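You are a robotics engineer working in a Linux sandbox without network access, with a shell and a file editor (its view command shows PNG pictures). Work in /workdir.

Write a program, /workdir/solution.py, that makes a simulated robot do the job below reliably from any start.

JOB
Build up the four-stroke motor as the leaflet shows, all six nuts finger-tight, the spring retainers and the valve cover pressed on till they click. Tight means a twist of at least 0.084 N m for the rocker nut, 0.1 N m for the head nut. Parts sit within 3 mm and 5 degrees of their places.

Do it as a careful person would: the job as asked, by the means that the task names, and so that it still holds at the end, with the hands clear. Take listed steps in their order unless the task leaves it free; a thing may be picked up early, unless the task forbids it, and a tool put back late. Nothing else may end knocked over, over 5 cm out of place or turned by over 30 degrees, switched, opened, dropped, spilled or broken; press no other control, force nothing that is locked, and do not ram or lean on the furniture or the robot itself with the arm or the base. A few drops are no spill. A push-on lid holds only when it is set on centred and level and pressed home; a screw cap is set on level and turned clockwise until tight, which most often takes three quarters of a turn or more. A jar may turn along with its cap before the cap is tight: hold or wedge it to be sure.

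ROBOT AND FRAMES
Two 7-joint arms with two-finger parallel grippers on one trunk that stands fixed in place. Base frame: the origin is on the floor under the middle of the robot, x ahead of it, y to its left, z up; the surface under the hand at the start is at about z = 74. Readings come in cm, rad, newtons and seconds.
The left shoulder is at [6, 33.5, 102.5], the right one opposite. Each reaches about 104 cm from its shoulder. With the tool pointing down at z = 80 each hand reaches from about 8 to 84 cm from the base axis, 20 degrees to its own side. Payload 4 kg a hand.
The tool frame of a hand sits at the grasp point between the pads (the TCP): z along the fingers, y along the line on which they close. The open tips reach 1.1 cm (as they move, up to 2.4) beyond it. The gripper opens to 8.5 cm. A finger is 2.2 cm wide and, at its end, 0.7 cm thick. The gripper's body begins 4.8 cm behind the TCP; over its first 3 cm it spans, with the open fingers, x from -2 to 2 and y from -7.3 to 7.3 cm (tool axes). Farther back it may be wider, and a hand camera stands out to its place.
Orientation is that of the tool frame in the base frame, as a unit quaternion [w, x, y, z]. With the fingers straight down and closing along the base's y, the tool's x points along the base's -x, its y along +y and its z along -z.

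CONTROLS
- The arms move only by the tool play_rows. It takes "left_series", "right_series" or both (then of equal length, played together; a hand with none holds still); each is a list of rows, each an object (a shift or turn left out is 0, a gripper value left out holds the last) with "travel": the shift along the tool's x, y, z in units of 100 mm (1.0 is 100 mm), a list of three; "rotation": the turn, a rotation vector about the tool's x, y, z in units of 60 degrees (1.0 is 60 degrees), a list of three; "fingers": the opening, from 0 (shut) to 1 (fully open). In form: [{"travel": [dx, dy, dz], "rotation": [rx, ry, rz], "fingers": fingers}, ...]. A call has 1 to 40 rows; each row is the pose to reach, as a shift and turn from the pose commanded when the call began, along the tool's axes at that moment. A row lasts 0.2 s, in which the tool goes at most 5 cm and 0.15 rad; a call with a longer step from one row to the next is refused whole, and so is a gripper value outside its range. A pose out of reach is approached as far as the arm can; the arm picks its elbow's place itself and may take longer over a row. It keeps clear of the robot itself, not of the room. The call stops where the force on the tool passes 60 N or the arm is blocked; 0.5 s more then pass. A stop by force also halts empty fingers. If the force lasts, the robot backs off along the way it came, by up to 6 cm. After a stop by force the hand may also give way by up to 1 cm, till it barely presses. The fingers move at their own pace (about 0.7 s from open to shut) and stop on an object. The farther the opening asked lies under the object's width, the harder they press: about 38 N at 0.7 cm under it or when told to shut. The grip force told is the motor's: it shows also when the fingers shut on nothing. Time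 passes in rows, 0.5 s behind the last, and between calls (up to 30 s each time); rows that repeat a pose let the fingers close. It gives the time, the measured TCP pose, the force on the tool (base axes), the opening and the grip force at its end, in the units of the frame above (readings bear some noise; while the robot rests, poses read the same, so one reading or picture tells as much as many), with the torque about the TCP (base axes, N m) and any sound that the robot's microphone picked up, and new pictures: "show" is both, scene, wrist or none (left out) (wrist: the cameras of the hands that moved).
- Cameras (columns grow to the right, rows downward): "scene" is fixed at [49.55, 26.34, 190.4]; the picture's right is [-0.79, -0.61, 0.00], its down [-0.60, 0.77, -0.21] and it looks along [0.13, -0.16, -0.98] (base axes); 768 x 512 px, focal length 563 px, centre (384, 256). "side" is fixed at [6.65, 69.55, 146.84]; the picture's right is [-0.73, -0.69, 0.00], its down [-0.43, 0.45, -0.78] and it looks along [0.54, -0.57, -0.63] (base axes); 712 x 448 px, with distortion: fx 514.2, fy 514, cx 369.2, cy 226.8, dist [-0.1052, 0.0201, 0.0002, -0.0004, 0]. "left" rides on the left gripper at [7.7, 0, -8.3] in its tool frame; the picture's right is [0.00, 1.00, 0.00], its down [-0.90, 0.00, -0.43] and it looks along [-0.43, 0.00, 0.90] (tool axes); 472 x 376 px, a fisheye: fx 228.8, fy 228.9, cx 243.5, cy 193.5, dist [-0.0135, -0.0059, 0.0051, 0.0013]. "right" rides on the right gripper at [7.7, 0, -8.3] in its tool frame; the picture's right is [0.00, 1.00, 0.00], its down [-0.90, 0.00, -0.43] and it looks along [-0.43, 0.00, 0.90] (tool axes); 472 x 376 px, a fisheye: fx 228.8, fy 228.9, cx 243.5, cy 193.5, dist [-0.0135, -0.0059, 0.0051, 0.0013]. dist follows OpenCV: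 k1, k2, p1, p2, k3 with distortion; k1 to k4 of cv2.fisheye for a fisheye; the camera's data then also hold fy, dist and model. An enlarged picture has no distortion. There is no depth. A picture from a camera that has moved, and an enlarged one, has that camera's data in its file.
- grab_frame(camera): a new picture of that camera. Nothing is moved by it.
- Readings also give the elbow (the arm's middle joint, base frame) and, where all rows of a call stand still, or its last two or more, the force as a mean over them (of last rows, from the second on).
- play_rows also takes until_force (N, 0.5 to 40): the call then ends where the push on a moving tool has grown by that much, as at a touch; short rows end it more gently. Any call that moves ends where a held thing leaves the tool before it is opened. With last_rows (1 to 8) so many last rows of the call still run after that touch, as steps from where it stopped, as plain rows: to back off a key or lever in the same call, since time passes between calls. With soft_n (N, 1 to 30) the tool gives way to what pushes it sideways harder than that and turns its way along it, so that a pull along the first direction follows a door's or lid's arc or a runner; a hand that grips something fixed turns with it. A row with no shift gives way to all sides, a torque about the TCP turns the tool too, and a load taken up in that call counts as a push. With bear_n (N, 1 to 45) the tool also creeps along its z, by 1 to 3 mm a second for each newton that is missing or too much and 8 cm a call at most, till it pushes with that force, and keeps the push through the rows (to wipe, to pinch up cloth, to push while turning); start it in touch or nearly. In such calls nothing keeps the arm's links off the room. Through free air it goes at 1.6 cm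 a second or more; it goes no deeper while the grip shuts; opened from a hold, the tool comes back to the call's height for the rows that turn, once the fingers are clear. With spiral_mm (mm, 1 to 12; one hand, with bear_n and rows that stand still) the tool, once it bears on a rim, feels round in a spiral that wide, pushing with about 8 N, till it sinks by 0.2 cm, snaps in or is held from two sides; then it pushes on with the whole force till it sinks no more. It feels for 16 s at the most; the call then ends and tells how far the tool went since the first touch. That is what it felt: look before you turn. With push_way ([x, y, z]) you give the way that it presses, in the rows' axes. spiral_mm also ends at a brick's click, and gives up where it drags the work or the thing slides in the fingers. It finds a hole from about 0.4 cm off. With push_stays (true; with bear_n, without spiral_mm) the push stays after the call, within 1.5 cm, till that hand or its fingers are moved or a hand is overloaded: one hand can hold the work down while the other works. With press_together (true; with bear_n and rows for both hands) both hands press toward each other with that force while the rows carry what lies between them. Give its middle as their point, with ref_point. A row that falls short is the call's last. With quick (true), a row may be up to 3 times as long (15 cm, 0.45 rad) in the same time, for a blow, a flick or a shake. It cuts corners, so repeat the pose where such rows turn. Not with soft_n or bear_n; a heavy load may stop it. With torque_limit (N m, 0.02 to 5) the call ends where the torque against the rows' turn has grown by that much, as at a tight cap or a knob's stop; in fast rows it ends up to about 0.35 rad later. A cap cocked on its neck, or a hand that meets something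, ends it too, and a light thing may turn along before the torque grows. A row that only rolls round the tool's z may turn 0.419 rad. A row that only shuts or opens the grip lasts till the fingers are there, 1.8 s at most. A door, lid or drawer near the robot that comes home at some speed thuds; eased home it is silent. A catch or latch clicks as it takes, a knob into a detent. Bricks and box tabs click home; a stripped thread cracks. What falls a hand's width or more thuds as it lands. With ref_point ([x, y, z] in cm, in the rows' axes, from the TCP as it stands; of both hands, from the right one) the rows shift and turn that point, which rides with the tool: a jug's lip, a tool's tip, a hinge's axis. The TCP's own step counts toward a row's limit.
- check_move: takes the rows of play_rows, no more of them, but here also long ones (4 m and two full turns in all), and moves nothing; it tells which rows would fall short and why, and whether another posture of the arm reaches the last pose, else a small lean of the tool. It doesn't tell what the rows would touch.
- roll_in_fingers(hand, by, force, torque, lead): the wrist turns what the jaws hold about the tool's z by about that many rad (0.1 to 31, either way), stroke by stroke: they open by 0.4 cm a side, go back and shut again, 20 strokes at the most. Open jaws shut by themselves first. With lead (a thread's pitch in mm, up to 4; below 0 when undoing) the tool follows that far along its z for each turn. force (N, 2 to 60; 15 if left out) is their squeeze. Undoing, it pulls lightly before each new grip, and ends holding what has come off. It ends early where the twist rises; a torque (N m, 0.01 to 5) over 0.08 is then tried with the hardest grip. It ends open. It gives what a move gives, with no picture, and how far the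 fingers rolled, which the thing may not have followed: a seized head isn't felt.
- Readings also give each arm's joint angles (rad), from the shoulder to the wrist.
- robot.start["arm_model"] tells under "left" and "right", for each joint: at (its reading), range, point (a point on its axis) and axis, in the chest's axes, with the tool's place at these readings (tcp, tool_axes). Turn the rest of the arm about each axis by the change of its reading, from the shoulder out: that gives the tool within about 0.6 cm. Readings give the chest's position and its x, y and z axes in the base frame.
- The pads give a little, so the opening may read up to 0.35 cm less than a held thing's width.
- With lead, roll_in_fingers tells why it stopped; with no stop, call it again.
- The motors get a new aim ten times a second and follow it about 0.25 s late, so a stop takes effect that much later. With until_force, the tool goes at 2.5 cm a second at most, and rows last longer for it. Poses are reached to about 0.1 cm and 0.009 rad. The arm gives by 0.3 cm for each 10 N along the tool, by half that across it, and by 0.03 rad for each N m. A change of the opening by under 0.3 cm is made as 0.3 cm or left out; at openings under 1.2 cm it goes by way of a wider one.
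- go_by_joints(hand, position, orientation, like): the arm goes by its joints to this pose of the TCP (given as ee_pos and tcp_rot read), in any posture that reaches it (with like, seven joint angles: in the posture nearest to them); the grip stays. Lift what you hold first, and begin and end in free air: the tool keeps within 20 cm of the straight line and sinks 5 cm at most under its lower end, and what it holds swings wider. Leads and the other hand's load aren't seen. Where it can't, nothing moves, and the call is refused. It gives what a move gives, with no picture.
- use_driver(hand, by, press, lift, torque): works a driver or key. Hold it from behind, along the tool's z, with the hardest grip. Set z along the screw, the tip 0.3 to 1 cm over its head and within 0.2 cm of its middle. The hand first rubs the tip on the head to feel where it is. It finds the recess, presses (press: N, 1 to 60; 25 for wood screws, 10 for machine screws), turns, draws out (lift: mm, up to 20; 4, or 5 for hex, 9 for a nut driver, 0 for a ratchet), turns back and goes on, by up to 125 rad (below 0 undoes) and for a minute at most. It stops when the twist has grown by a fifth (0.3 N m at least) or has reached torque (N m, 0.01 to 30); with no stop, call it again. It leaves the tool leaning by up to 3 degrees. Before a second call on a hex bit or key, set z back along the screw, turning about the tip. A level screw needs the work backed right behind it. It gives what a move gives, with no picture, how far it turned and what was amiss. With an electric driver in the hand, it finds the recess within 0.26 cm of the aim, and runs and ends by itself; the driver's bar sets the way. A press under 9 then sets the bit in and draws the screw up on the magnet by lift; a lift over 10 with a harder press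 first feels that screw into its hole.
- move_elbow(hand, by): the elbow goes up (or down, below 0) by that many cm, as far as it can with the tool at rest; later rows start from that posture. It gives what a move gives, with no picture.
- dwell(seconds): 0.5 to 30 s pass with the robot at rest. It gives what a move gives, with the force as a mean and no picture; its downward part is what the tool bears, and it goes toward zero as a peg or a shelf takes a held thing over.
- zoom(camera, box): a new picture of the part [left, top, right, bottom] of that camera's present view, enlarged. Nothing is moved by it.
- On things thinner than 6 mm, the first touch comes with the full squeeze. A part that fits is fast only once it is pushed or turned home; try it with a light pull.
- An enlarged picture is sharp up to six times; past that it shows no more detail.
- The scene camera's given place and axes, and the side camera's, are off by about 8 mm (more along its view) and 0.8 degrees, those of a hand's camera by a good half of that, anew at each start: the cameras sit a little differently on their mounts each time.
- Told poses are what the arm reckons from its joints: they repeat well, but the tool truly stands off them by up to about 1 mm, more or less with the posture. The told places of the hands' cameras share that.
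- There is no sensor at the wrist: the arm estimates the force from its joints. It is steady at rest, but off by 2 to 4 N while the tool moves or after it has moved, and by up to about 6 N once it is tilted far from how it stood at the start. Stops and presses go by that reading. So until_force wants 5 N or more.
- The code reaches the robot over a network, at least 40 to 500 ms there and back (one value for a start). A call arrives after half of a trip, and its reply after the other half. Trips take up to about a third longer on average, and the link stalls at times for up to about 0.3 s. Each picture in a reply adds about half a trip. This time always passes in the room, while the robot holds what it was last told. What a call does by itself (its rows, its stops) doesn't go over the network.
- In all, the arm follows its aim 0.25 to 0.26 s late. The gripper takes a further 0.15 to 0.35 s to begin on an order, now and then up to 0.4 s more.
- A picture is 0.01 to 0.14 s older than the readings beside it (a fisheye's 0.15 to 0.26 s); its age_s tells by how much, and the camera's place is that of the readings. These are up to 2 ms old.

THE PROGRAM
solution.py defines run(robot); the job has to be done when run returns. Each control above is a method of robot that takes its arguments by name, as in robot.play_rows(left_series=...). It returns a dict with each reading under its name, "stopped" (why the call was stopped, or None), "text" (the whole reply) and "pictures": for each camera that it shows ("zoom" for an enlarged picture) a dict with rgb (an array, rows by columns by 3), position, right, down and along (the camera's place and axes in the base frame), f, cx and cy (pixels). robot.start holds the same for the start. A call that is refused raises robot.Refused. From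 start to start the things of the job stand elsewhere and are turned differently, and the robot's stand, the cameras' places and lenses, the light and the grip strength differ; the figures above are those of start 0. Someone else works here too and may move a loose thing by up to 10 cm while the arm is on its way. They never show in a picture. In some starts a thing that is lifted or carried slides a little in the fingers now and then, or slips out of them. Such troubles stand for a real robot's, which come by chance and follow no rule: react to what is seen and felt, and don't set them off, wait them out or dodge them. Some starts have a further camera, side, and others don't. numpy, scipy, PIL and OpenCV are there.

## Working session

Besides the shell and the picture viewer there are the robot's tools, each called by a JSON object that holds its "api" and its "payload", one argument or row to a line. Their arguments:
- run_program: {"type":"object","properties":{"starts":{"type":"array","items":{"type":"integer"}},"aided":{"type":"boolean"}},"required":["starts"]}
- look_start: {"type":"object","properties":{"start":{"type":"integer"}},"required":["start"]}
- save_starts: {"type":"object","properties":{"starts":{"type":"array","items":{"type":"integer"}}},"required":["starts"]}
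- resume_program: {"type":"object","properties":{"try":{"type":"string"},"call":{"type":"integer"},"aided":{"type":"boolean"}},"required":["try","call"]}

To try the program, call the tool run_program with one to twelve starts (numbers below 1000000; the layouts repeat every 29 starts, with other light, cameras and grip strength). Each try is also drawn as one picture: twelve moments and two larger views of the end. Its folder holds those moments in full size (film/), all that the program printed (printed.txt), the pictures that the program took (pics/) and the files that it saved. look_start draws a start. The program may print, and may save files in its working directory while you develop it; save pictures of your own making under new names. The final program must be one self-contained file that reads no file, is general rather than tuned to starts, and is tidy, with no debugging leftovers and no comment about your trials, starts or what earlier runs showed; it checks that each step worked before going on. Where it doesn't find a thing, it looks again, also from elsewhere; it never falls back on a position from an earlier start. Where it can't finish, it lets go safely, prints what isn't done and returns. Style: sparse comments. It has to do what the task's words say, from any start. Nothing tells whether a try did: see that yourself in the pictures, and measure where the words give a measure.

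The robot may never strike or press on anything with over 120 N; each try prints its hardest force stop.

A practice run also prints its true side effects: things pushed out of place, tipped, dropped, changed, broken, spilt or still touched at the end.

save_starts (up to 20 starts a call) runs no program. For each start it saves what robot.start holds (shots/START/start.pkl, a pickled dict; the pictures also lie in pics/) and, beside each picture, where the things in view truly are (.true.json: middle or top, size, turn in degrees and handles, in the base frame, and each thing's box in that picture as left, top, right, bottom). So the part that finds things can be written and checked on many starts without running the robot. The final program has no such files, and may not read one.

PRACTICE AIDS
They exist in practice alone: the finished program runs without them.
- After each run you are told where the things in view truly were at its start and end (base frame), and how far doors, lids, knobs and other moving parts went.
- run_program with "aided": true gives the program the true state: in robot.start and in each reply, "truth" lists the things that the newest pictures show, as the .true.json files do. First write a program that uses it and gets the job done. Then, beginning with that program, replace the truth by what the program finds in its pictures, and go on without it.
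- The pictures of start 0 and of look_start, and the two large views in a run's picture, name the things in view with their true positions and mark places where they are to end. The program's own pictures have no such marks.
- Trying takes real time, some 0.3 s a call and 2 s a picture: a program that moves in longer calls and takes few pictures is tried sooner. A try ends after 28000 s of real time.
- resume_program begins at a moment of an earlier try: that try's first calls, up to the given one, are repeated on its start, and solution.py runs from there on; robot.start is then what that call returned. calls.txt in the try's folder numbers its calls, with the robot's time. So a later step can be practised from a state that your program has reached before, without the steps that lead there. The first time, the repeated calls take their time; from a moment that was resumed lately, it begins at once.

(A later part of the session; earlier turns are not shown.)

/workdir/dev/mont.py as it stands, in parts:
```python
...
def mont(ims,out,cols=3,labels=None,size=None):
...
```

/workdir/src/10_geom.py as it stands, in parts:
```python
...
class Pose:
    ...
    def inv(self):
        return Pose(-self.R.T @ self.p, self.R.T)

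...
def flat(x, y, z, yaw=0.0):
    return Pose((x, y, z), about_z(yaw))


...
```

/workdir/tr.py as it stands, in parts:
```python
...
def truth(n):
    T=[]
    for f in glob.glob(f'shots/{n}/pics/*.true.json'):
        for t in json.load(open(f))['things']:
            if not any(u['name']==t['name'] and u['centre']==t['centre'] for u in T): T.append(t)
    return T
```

View /workdir/v/a.png

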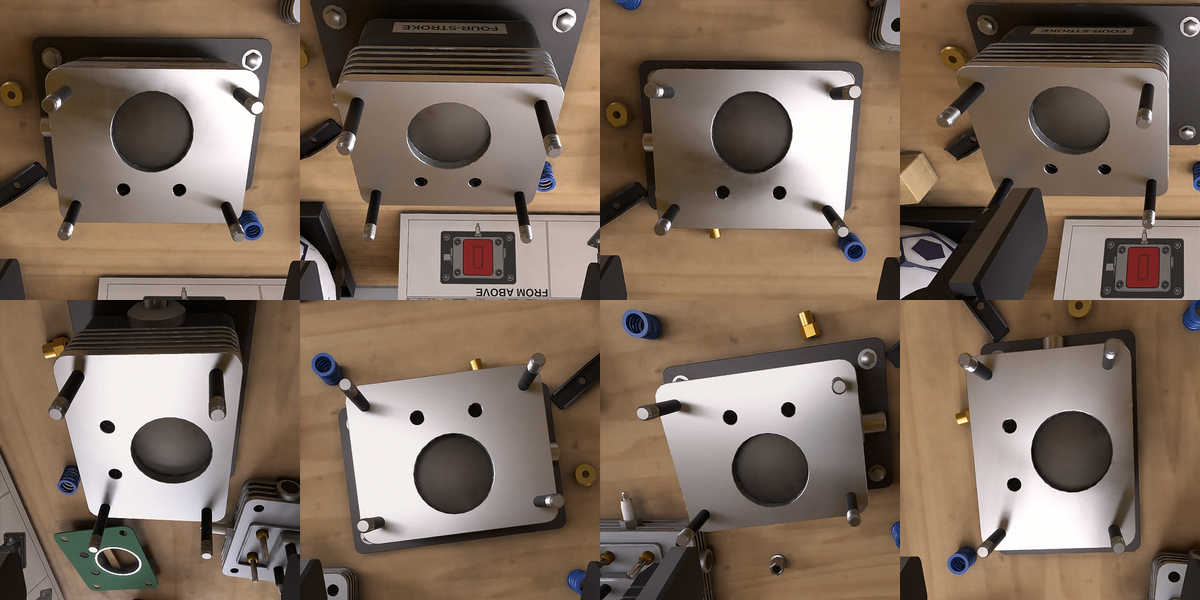

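```bash
cd /workdir; ls; ls src dev runs | head -120; cat src/10_geom.py src/20_view.py
```

```text
dev
pics
runs
shots
solution.py
src
start0
tr.py
v
dev:
base0.py
c1.py
e1.py
e10.py
e11.py
e12.py
e13.py
e14.py
e2.py
e3.py
e4.py
e5.py
e6.py
e7.py
e8.py
e9.py
g1.py
g2.py
lg.sh
m1.py
m2.py
m3.py
m4.py
m5.py
m6.py
m7.py
m8.py
m9.py
mont.py
mos.py
mt.py
o1.py
sv.py
vis0.py
xb.py

runs:
003_start0
004_start0
005_start0
005_start1
005_start2
005_start3
006_start0
007_start0
007_start1
007_start10
007_start11
007_start2
007_start3
007_start4
007_start5
007_start6
007_start7
007_start8
007_start9
008_start0
009_start0
010_start0
011_start0
012_start0
013_start0
014_start0
015_start0
016_start0
017_start0
018_start0
019_start0
020_start0

src:
10_geom.py
20_view.py
30_arm.py
"""Builds up the four-stroke motor with both arms, guided by the hand cameras. Lengths in cm."""
import itertools
from dataclasses import dataclass, field

import cv2
import numpy as np
from scipy import ndimage
from scipy.spatial.transform import Rotation

TABLE = 74.0
EX, EY, UP = np.eye(3)


class Trouble(Exception):
    """A step did not work out."""


class Lost(Trouble):
    """The held part has left the fingers."""


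# ---------------------------------------------------------------- geometry

def vec(*values):
    return np.array(values, float)


def norm(v):
    return float(np.linalg.norm(v))


def unit(v):
    return v / (np.linalg.norm(v, axis=-1, keepdims=True) + 1e-12)


def turn(rotvec):
    return Rotation.from_rotvec(rotvec).as_matrix()


def rotvec(R):
    return Rotation.from_matrix(R).as_rotvec()


def about_z(angle):
    c, s = np.cos(angle), np.sin(angle)
    return np.array([[c, -s, 0], [s, c, 0], [0, 0, 1]])


def wrap(angle, period=2 * np.pi):
    return (angle + period / 2) % period - period / 2


def heading(v):
    return float(np.arctan2(v[1], v[0]))


class Pose:
    def __init__(self, p=(0, 0, 0), R=None):
        self.p = np.array(p, float)
        self.R = np.eye(3) if R is None else R

    def __matmul__(self, other):
        return Pose(self(other.p), self.R @ other.R)

    def __call__(self, points):
        return np.asarray(points, float) @ self.R.T + self.p

    def inv(self):
        return Pose(-self.R.T @ self.p, self.R.T)

    def moved(self, shift):
        return Pose(self.p + shift, self.R)

    def raised(self, height):
        return self.moved(height * UP)

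    def turned(self, R, centre=None):
        centre = self.p if centre is None else centre
        return Pose(centre + R @ (self.p - centre), R @ self.R)

    @property
    def yaw(self):
        return heading(self.R[:, 0])


def flat(x, y, z, yaw=0.0):
    return Pose((x, y, z), about_z(yaw))


def downward(yaw, tilt=0.0):
    """Tool axes with the fingers down. At yaw 0 the camera is on the robot's side; tilt raises it."""
    return about_z(yaw) @ np.diag([-1.0, 1.0, -1.0]) @ turn(tilt * EY)


def tip_depth(width):
    return np.sqrt(5.75 ** 2 - (width / 2 - 0.57) ** 2) - 3.3


# An outline is an array of rows (point, tangent) along edges that show in a picture.

def line(a, b, n=8):
    a, b = np.array(a, float), np.array(b, float)
    t = (np.arange(n)[:, None] + 0.5) / n
    return np.hstack([a + t * (b - a), np.tile(unit(b - a), (n, 1))])


def circle(x, y, z, r, n=16):
    a = (np.arange(n) + 0.5) * 2 * np.pi / n
    return np.column_stack([x + r * np.cos(a), y + r * np.sin(a), np.full(n, z), -np.sin(a), np.cos(a), 0 * a])


def frame(x, y0, y1, z, cut, n=12):
    return np.vstack([line((cut - x, y, z), (x - cut, y, z), n) for y in (y0, y1)]
                     + [line((s, y0 + cut, z), (s, y1 - cut, z), n) for s in (-x, x)])


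def flanks(x, y, z0, z1, r, eye, n=6):
    """The two sides of an upright cylinder as seen from eye."""
    to_eye = eye[:2] - (x, y)
    c = min(r / max(norm(to_eye), 1e-6), 1.0)
    a = heading(to_eye) + np.arccos(c) * vec(1, -1)
    return np.vstack([line((u, v, z0), (u, v, z1), n) for u, v in zip(x + r * np.cos(a), y + r * np.sin(a))])


def facing(outline, eye, x=0.0, y=0.0):
    """The part of a ring round (x, y) that lies toward the eye."""
    out = outline[:, :2] - (x, y)
    return outline[np.sum(out * (eye[:2] - outline[:, :2]), axis=1) > 0]


# ---------------------------------------------------------------- pictures

class View:
    """A pinhole picture with its camera's pose."""

    def __init__(self, rgb, pose, f, centre, tool=None, width=8.5):
        self.rgb, self.pose, self.f, self.centre = rgb, pose, f, np.array(centre, float)
        self.tool, self.width = tool, width
        self.smooth = cv2.GaussianBlur(np.sqrt(rgb.astype(np.float32) * 255), (0, 0), 0.9)

    def pixel(self, points):
        local = (np.asarray(points, float) - self.pose.p) @ self.pose.R
        return self.f * local[..., :2] / np.maximum(local[..., 2:], 0.1) + self.centre

    def on_level(self, pixels, z):
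        flat_ray = (np.asarray(pixels, float) - self.centre) / self.f
        ray = np.concatenate([flat_ray, np.ones_like(flat_ray[..., :1])], axis=-1) @ self.pose.R.T
        return self.pose.p + ray * (z - self.pose.p[2]) / np.minimum(ray[..., 2:], -1e-3)

    def shows(self, pixels, border=3):
        size = vec(*self.rgb.shape[1::-1])
        return np.all((pixels >= border) & (pixels <= size - 1 - border), axis=-1)

    def scale(self, point):
        """Pixels to a cm at this point."""
        return self.f / max((point - self.pose.p) @ self.pose.R[:, 2], 0.1)

    @staticmethod
    def sample(image, pixels):
        shape = pixels.shape[:-1]
        u = pixels.reshape(-1, 2).astype(np.float32)
        count = len(u)
        u = np.pad(u, ((0, -count % 1024 if count else 1024), (0, 0))).reshape(-1, 1024, 2)
        out = cv2.remap(image, u[..., 0], u[..., 1], cv2.INTER_LINEAR, borderMode=cv2.BORDER_REPLICATE)
        return out.reshape((-1,) + image.shape[2:])[:count].reshape(shape + image.shape[2:])

    def project(self, points, tangents):
        pixels = self.pixel(points)
        along = unit(self.pixel(points + 0.01 * tangents) - pixels)
        return pixels, np.stack([-along[..., 1], along[..., 0]], axis=-1)

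    def edge_offsets(self, pixels, normals, reach):
        """How far along each normal the best edge lies, and how strong it is."""
        steps = np.arange(-reach - 1.5, reach + 1.51, 0.5)
        profile = self.sample(self.smooth, pixels[:, None] + steps[:, None] * normals[:, None])
        slope = np.linalg.norm(profile[:, 3:] - profile[:, :-3], axis=2) / 1.5
        steps = steps[:-3] + 0.75
        inner = slope[:, 1:-1]
        peak = (inner >= slope[:, 2:]) & (inner > slope[:, :-2])
        merit = peak * np.sqrt(inner) * np.exp(-0.5 * (steps[1:-1] / reach) ** 2)
        k, i = merit.argmax(axis=1) + 1, np.arange(len(pixels))
        a, b, c = slope[i, k - 1], slope[i, k], slope[i, k + 1]
        return steps[k] + 0.25 * (a - c) / np.minimum(a - 2 * b + c, -1e-6), b * (merit.max(axis=1) > 0)


def merge(tiles, centre, half):
    """One picture, looking straight down, from tiles that were taken at the same pose."""
    eye = tiles[0].pose.p
    f = float(np.mean([t.f for t in tiles]))
    per_cm = f / (eye[2] - TABLE)
    size = int(2 * half * per_cm)
    axes = np.column_stack([-EY, -EX, -UP])
    middle = size / 2 - per_cm * ((centre - eye) @ axes)[:2]
    whole = View(np.zeros((1, 1, 3)), Pose(eye, axes), f, middle)
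    ground = whole.on_level(np.stack(np.meshgrid(np.arange(size), np.arange(size)), axis=-1), TABLE)
    total, weight = np.zeros((size, size, 3), np.float32), np.zeros((size, size), np.float32)
    for tile in tiles:
        pixels = tile.pixel(ground)
        colour = tile.sample(tile.rgb.astype(np.float32), pixels)
        inside = np.minimum(pixels, vec(*tile.rgb.shape[1::-1]) - 1 - pixels).min(axis=-1)
        share = np.clip(inside / 30, 0, 1).astype(np.float32) ** 2
        both = (share > 0.05) & (weight > 0.05)
        if both.sum() > 200:
            colour *= np.median((total[both] / weight[both, None] + 1) / (colour[both] + 1), axis=0)
        total += colour * share[..., None]
        weight += share
    rgb = np.clip(total / np.maximum(weight, 1e-6)[..., None], 0, 255).astype(np.uint8)
    return View(rgb, whole.pose, f, middle, tiles[0].tool, tiles[0].width)
```

```bash
cd /workdir; cat src/30_arm.py dev/xb.py; cat dev/sv.py dev/g2.py dev/mt.py dev/lg.sh
```

```text
# ---------------------------------------------------------------- one arm

UPPER, FORE, HAND = 42.1, 31.4, 31.0


def camera_pose(picture):
    axes = np.array([picture["right"], picture["down"], picture["along"]], float).T
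    return Pose(picture["position"], turn(rotvec(axes)))


def between(a, b, stride=4.5, swing=0.14):
    """Poses that lead from a to b, a row apart."""
    spin = rotvec(a.R.T @ b.R)
    n = int(max(1, np.ceil(norm(b.p - a.p) / stride), np.ceil(norm(spin) / swing)))
    return [Pose(a.p + (b.p - a.p) * i / n, a.R @ turn(spin * i / n)) for i in range(1, n + 1)]


class Arm:
    def __init__(self, robot, side):
        self.robot, self.side = robot, side
        self.sign = 1 if side == "left" else -1
        self.shoulder = np.array(robot.start["chest position"]) + robot.start["arm_model"][side]["point"][1]
        self.note(robot.start)
        self.lens = robot.start["pictures"][side]
        self.mount = self.pose.inv() @ camera_pose(self.lens)
        self.mount_error = Pose()

    def note(self, reply, aim=None):
        def reading(name):
            return np.array(reply[f"{self.side}_{name}"], float)

        self.pose = Pose(reading("ee_pos"), Rotation.from_quat(np.roll(reading("tcp_rot"), -1)).as_matrix())
        self.force, self.joints = reading("ft_force"), reading("joint angles")
        self.width, self.squeeze = float(reading("grip_width")), float(reading("grip_force"))
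        self.text, self.stopped = reply["text"], reply["stopped"]
        self.arrived = (aim is not None and not self.stopped and norm(aim.p - self.pose.p) < 0.3
                        and norm(rotvec(aim.R.T @ self.pose.R)) < 0.025)
        self.aim = aim if self.arrived else self.pose

    def posture(self, pose):
        """With the elbow up: the shoulder's distance from the wrist, and the wrist's bend and roll."""
        z = pose.R[:, 2]
        out = pose.p - HAND * z - self.shoulder
        span = norm(out)
        along = min((UPPER ** 2 - FORE ** 2 + span ** 2) / (2 * span), UPPER - 0.1)
        elbow = out * along / span + unit(UP - out * out[2] / span ** 2) * np.sqrt(UPPER ** 2 - along ** 2)
        forearm = unit(out - elbow)
        hinge = unit(np.cross(UP, out))
        bend = np.cross(forearm, z)
        roll = np.arctan2(-bend @ pose.R[:, 0], -bend @ pose.R[:, 1])
        return span, np.arccos(forearm @ z) * np.sign(bend @ hinge), roll

    def route(self, a, b):
        """Poses from a to b; the hand turns the way round that the wrist allows."""
        def lean(pose):
            axis = np.cross(-UP, pose.R[:, 2])
            return unit(axis) * np.arctan2(norm(axis), -pose.R[2, 2])

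        def yaw(pose):
            plain = heading(-(turn(lean(pose)).T @ pose.R)[:, 0])
            rough = np.pi + heading(pose.p - self.shoulder) - self.posture(pose)[2]
            return rough + wrap(plain - rough)

        (lean_a, lean_b), (yaw_a, yaw_b) = map(lean, (a, b)), map(yaw, (a, b))
        if norm(rotvec(a.R.T @ b.R)) < 0.25 and norm(a.p - b.p) < 10:
            return between(a, b)
        n = int(np.ceil(max(norm(b.p - a.p) / 4.5, np.hypot(norm(lean_b - lean_a), yaw_b - yaw_a) / 0.13)))
        return [Pose(a.p + t * (b.p - a.p), turn(lean_a + t * (lean_b - lean_a)) @ downward(yaw_a + t * (yaw_b - yaw_a)))
                for t in np.arange(1, n + 1) / n]

    def rows(self, path, width=None):
        steps = [self.aim.inv() @ pose for pose in path]
        grip = {} if width is None else {"fingers": float(np.clip(width / 8.5, 0, 1))}
        return [{"travel": (s.p / 10).tolist(), "rotation": (rotvec(s.R) * 3 / np.pi).tolist(), **grip} for s in steps]

    def play(self, path, width=None, **options):
        reply = self.robot.play_rows(**{f"{self.side}_series": self.rows(path, width)}, **options)
        self.note(reply, None if "bear_n" in options else path[-1])

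    def fingers(self, width):
        self.play([self.aim], width)

    def pixel(self, points):
        """Where points show in the hand camera's wide picture."""
        local = (self.pose @ self.mount @ self.mount_error).inv()(points)
        side = np.linalg.norm(local[:, :2], axis=1) + 1e-9
        angle = np.arctan2(side, local[:, 2])
        bent = angle * np.polyval([*self.lens["dist"][::-1], 1], angle ** 2)
        return local[:, :2] * (bent / side)[:, None] * (self.lens["f"], self.lens["fy"]) + (self.lens["cx"], self.lens["cy"])

    def zoom(self, points):
        """An enlarged picture that takes in these points."""
        pixels, size = self.pixel(np.array(points, float)), vec(*self.lens["rgb"].shape[1::-1])
        low = np.clip(np.floor(pixels.min(axis=0)), 0, size - 24)
        high = np.clip(np.ceil(pixels.max(axis=0)), low + 24, size)
        picture = self.robot.zoom(camera=self.side, box=[int(v) for v in (*low, *high)])["pictures"]["zoom"]
        return View(picture["rgb"], camera_pose(picture) @ self.mount_error, picture["f"],
                    (picture["cx"] - 0.5, picture["cy"] - 0.5), self.pose, self.width)

    def look(self, centre, radius):
        axes = (self.pose @ self.mount).R.T[:2]
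        return self.zoom(centre + radius * np.vstack([axes, -axes]))


import time, pickle
np.set_printoptions(precision=3,suppress=True,linewidth=200)
_log=open('log.txt','w'); SHOTS=[]
def log(*a): print(*a,file=_log,flush=True)
def snap(v,tag):
    SHOTS.append(dict(rgb=v.rgb,tag=tag,position=v.pose.p,right=v.pose.R[:,0],down=v.pose.R[:,1],along=v.pose.R[:,2],f=v.f,cx=v.centre[0]+.5,cy=v.centre[1]+.5,p=v.tool.p,R=v.tool.R,w=v.width)); log('shot',len(SHOTS)-1,tag)
def dump(): pickle.dump(SHOTS,open('shots.pkl','wb'))
def extra(t):
    return ' | '.join(l for l in t.split('\n') if l and not any(l.startswith(k) for k in ('left_','right_','chest','left joints','right joints')))
def st(a,tag=''): log(tag,a.side[0],'p',a.pose.p,'f',a.force,'w',a.width,a.squeeze,'q67',a.joints[5:],np.array(a.posture(a.pose)),(a.stopped or '')[:18],'' if a.arrived else 'NA',extra(a.text))
def mv(a,pose,w=None,tag='',stride=4.5,swing=.14,hold=1,**kw):
    path=(between(a.aim,pose,stride,swing) if stride<4.5 else a.route(a.aim,pose))+[pose]*hold
    for i in range(0,len(path),40): a.play(path[i:i+40],w,**kw)
    st(a,tag)
def tool(x,y,z,yaw,tilt=0): return Pose((x,y,z),downward(np.radians(yaw),np.radians(tilt)))
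def side(robot,P,rad,tag,cam='side'):
    c=robot.start['pictures'].get(cam) or side.c[cam]; X=camera_pose(c).inv()(P); u=c['f']*X[:2]/X[2]+(c['cx'],c['cy']); h=c['f']*rad/X[2]
    p=dict(robot.zoom(camera=cam,box=[int(u[0]-h),int(u[1]-h),int(u[0]+h),int(u[1]+h)])['pictures']['zoom']); p['tag']=tag; SHOTS.append(p)
def prime(robot):
    for cam in ('left','right','side','scene'):
        if cam not in robot.start['pictures']:
            try: robot.start['pictures'][cam]=robot.grab_frame(camera=cam)['pictures'][cam]
            except Exception as e: pass
    if 'arm_model' not in robot.start: robot.start['arm_model']={s:{'point':[0,[6,33.54*k,0]]} for s,k in (('left',1),('right',-1))}
class Proxy:
    def __init__(s,robot):
        s._r=robot; s.start=dict(robot.start)
        if s.start.get('time_s',1)>0:
            s.start.update(robot.dwell(seconds=.5)); s.start['pictures']={}; prime(s)
    def __getattr__(s,k): return getattr(s._r,k)
def lower(a,pose,force=6,stride=.15,tag='lower'):
    for i in range(4):
        f0=a.force[2]; mv(a,pose,stride=stride,until_force=force,tag=tag,hold=0)
        if not a.stopped or a.force[2]-f0>2.5: break
def attips(P,yaw,w,tilt=0):
    R=downward(np.radians(yaw),np.radians(tilt)); return Pose(np.array(P,float)-R[:,2]*tip_depth(w),R)
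import sys,pickle,glob; sys.path.insert(0,'/workdir/dev'); sys.path.insert(0,'/workdir')
from mont import mont
import numpy as np
G={}
for f in sorted(glob.glob('/workdir/src/*.py')): exec(compile(open(f).read(),f,'exec'),G)
globals().update({k:v for k,v in G.items() if not k.startswith('__')})
np.set_printoptions(precision=2,suppress=True,linewidth=200)
def view(c):
    M=np.array([c['right'],c['down'],c['along']],float).T; u,_,vt=np.linalg.svd(M)
    return View(c['rgb'],Pose(c['position'],u@vt),c['f'],np.array([c['cx'],c['cy']])-.5,Pose(c['p'],c['R']),c['w'])
def stations(n):
    S=pickle.load(open(glob.glob(f'/workdir/runs/007_start{n}/shots.pkl')[0],'rb')); out=[]; S=[c for c in S if c['tag']!='fingers']
    for i in range(0,len(S),4):
        c=np.array([float(a) for a in S[i]['tag'].split()[1:]]+[74.]); out.append(merge([view(s) for s in S[i:i+4]],c,22))
    return out
if __name__=='__main__':
    V=stations(int(sys.argv[1])); print([(v.rgb.shape,v.pose.p,round(v.f)) for v in V])
    mont([V[i].rgb for i in (3,2,6,7,0,1,5,4)],'v/a.png',4,size=480)
import sys; sys.path.insert(0,'/workdir/dev')
from sv import *
g=pickle.load(open('v/g5.pkl','rb'))
def cal(c):
    h=np.array([g['%s%d'%(c['side'][0].upper(),i)] for i in range(6)]); v=view(c); v.pose=v.pose@Pose(h[:3],turn(h[3:])); return v
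def plane(v,F,half,n=600):
    a=(np.arange(n)-n/2)*2*half/n; A,B=np.meshgrid(a,-a); im=v.sample(v.rgb,v.pixel(F(np.stack([A,B,0*A],-1)))); im=(255*(im/255.)**.6).astype(np.uint8)
    for k in range(-20,20):
        i=int(round(k*n/2/half+n/2)); col=(255,255,0) if k==0 else (0,255,255)
        if 0<=i<n: im[::5,i]=col; im[n-1-i,::5]=col; cv2.putText(im,str(k),(i+2,10),0,.35,(255,255,0)); cv2.putText(im,str(k),(2,n-i-2),0,.35,(255,255,0))
    return im
if __name__=='__main__':
    S=pickle.load(open('runs/006_start0/shots.pkl','rb')); B=flat(62.0,6.95,74,np.radians(-89.7))
    for i in range(8): print(i,B.inv()(S[i]['position']))
    T=[c for c in pickle.load(open('runs/007_start0/shots.pkl','rb')) if c['tag']!='fingers']
    for i in (20,21,22,23,24,25,26,27): print(i,B.inv()(T[i]['position']),T[i]['tag'])
    mont([S[i]['rgb'] for i in range(8)],'v/a.png',4,size=300)
import sys,glob; sys.path.insert(0,'/workdir/dev')
from mont import *
d=glob.glob(f'/workdir/runs/{int(sys.argv[1].split(":")[0]):03d}_start{sys.argv[1].split(":")[1] if ":" in sys.argv[1] else "*"}')[0]
S=pickle.load(open(d+'/shots.pkl','rb')); idx=[int(a) for a in sys.argv[2].split(',')] if len(sys.argv)>2 and sys.argv[2]!='all' else range(len(S))
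mont([S[i]['rgb'] for i in idx],'/workdir/v/a.png',int(sys.argv[3]) if len(sys.argv)>3 else 4,[f"{i} {S[i]['tag']}" for i in idx],size=int(sys.argv[4]) if len(sys.argv)>4 else 380)
sed -E 's/q67 \[[^]]*\] \[[^]]*\]//; s/stopped in row [0-9]+ \((left|right) hand\): the force on the tool changed[^|]*//; s/stops so far: [0-9]+//' /workdir/runs/$(printf %03d $1)_start*/log.txt | cut -c1-${2:-200} | grep -v '^shot\|^ [lr] '; tail -1 /workdir/runs/$(printf %03d $1)_start*/calls.txt
```

```bash
cd /workdir; cat tr.py; cat dev/mont.py; python -c "
from tr import *
for t in truth(0): print(t)
" | cut -c1-260
```

```text
import json,glob,pickle,numpy as np
def truth(n):
    T=[]
    for f in glob.glob(f'shots/{n}/pics/*.true.json'):
        for t in json.load(open(f))['things']:
            if not any(u['name']==t['name'] and u['centre']==t['centre'] for u in T): T.append(t)
    return T
import sys,pickle,numpy as np
from PIL import Image, ImageDraw
def mont(ims,out,cols=3,labels=None,size=None):
    if size: ims=[np.array(Image.fromarray(i).resize((size,int(size*i.shape[0]/i.shape[1])),Image.LANCZOS)) for i in ims]
    h=max(i.shape[0] for i in ims); w=max(i.shape[1] for i in ims)
    rows=(len(ims)+cols-1)//cols
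    W=Image.new('RGB',(w*cols,h*rows))
    for k,i in enumerate(ims):
        im=Image.fromarray(i).convert('RGB')
        if labels: ImageDraw.Draw(im).text((3,3),str(labels[k]),fill=(255,255,0),stroke_width=1,stroke_fill=(0,0,0))
        W.paste(im,((k%cols)*w,(k//cols)*h))
    W.save(out)
if __name__=='__main__':
    S=pickle.load(open(sys.argv[1]+'/shots.pkl','rb')); idx=[int(a) for a in sys.argv[2].split(',')]
    mont([S[i]['rgb'] for i in idx],'v/a.png',int(sys.argv[3]) if len(sys.argv)>3 else 3,[f"{i} {S[i]['tag']}" for i in idx])
{'name': 'head gasket', 'centre': [69.7, 30.0, 75.7], 'size': [12.6, 10.2, 0.2], 'yaw': -77.0, 'tilt': 0, 'foot_top_z': [75.6, 75.8], 'box': [237, 253, 314, 309]}
{'name': 'cylinder head', 'centre': [51.6, 23.4, 77.7], 'size': [14.0, 13.8, 7.5], 'yaw': 83.0, 'tilt': 0, 'foot_top_z': [74.0, 81.5], 'box': [329, 279, 415, 353]}
{'name': 'guide plate', 'centre': [55.1, 46.3, 74.8], 'size': [5.6, 4.3, 1.7], 'yaw': -82.0, 'tilt': 0, 'foot_top_z': [74.0, 75.7], 'box': [234, 361, 276, 396]}
{'name': 'push rod', 'centre': [71.9, -12.5, 80.1], 'size': [0.6, 0.6, 11.1], 'yaw': -82.0, 'tilt': 2, 'foot_top_z': [74.6, 85.7], 'box': [407, 149, 411, 179]}
{'name': 'blue valve spring', 'centre': [71.9, 16.7, 75.2], 'size': [2.0, 1.9, 2.4], 'yaw': 153.0, 'tilt': 0, 'foot_top_z': [74.0, 76.4], 'box': [314, 236, 324, 250]}
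{'name': 'rocker arm', 'centre': [85.6, -32.7, 74.6], 'size': [1.7, 6.4, 1.2], 'yaw': 66.0, 'tilt': 0, 'foot_top_z': [74.0, 75.2]}
{'name': 'push rod', 'centre': [72.5, -17.4, 80.1], 'size': [0.6, 0.6, 11.1], 'yaw': -82.0, 'tilt': 2, 'foot_top_z': [74.6, 85.7], 'box': [418, 158, 422, 170]}
{'name': 'blue valve spring', 'centre': [50.5, -3.0, 75.2], 'size': [2.0, 1.9, 2.4], 'yaw': -116.0, 'tilt': 0, 'foot_top_z': [74.0, 76.4], 'box': [450, 237, 461, 252]}
{'name': 'rocker arm', 'centre': [68.3, -5.7, 74.6], 'size': [1.7, 6.4, 1.2], 'yaw': 33.0, 'tilt': 0, 'foot_top_z': [74.0, 75.2]}
{'name': 'head nut', 'centre': [48.4, 9.9, 74.8], 'size': [1.7, 1.7, 1.6], 'yaw': -88.0, 'tilt': 0, 'foot_top_z': [74.0, 75.6], 'box': [421, 276, 430, 288]}
{'name': 'head nut', 'centre': [69.5, -31.4, 74.8], 'size': [1.7, 1.7, 1.6], 'yaw': -179.0, 'tilt': 0, 'foot_top_z': [74.0, 75.6], 'box': [457, 158, 464, 167]}
{'name': 'head nut', 'centre': [56.2, -14.4, 74.8], 'size': [1.7, 1.7, 1.6], 'yaw': -137.0, 'tilt': 0, 'foot_top_z': [74.0, 75.6], 'box': [461, 207, 468, 216]}
{'name': 'head nut', 'centre': [65.5, -27.4, 74.8], 'size': [1.7, 1.7, 1.6], 'yaw': -33.0, 'tilt': 0, 'foot_top_z': [74.0, 75.6], 'box': [460, 169, 467, 178]}
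{'name': 'spring retainer', 'centre': [59.9, -4.7, 74.4], 'size': [2.1, 2.1, 0.8], 'yaw': -122.0, 'tilt': 0, 'foot_top_z': [74.0, 74.7], 'box': [422, 221, 431, 229]}
{'name': 'spring retainer', 'centre': [43.6, -25.6, 74.4], 'size': [2.1, 2.1, 0.8], 'yaw': 135.0, 'tilt': 0, 'foot_top_z': [74.0, 74.7], 'box': [532, 211, 542, 218]}
{'name': 'rocker nut', 'centre': [70.2, 3.5, 74.6], 'size': [1.3, 1.5, 1.9], 'yaw': 12.0, 'tilt': 90, 'foot_top_z': [74.0, 75.3]}
```

View /workdir/start0/pics/000_scene.png

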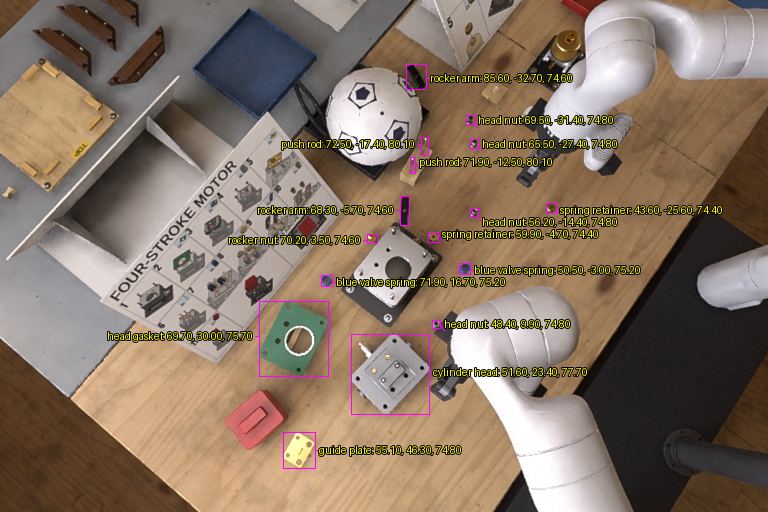

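```bash
cd /workdir; cat > dev/g3.py <<'E'
import sys; sys.path.insert(0,'/workdir/dev')
from g2 import *
S=pickle.load(open('runs/006_start0/shots.pkl','rb')); B=flat(62.0,6.95,74,np.radians(-89.7))
for i in list(range(8))+[51,52,53]: print(i,B.inv()(S[i]['position']))
mont([S[i]['rgb'] for i in list(range(8))+[51,52,53,43]],'v/a.png',4,size=380)
E
python dev/g3.py
```

```text
0 [-0.06 -7.67 31.49]
1 [ -0.04 -15.78  26.73]
2 [-0.01 -3.42 32.03]
3 [ -7.12 -14.14  29.49]
4 [13.87 -3.23 27.51]
5 [-0.16 -3.18 32.19]
6 [ 5.17  5.01 31.78]
7 [ 0.75 -2.7  32.13]
51 [ 3.46  5.93 22.56]
52 [ 13.31 -11.44  16.36]
53 [16.01 -0.7  24.82]
```

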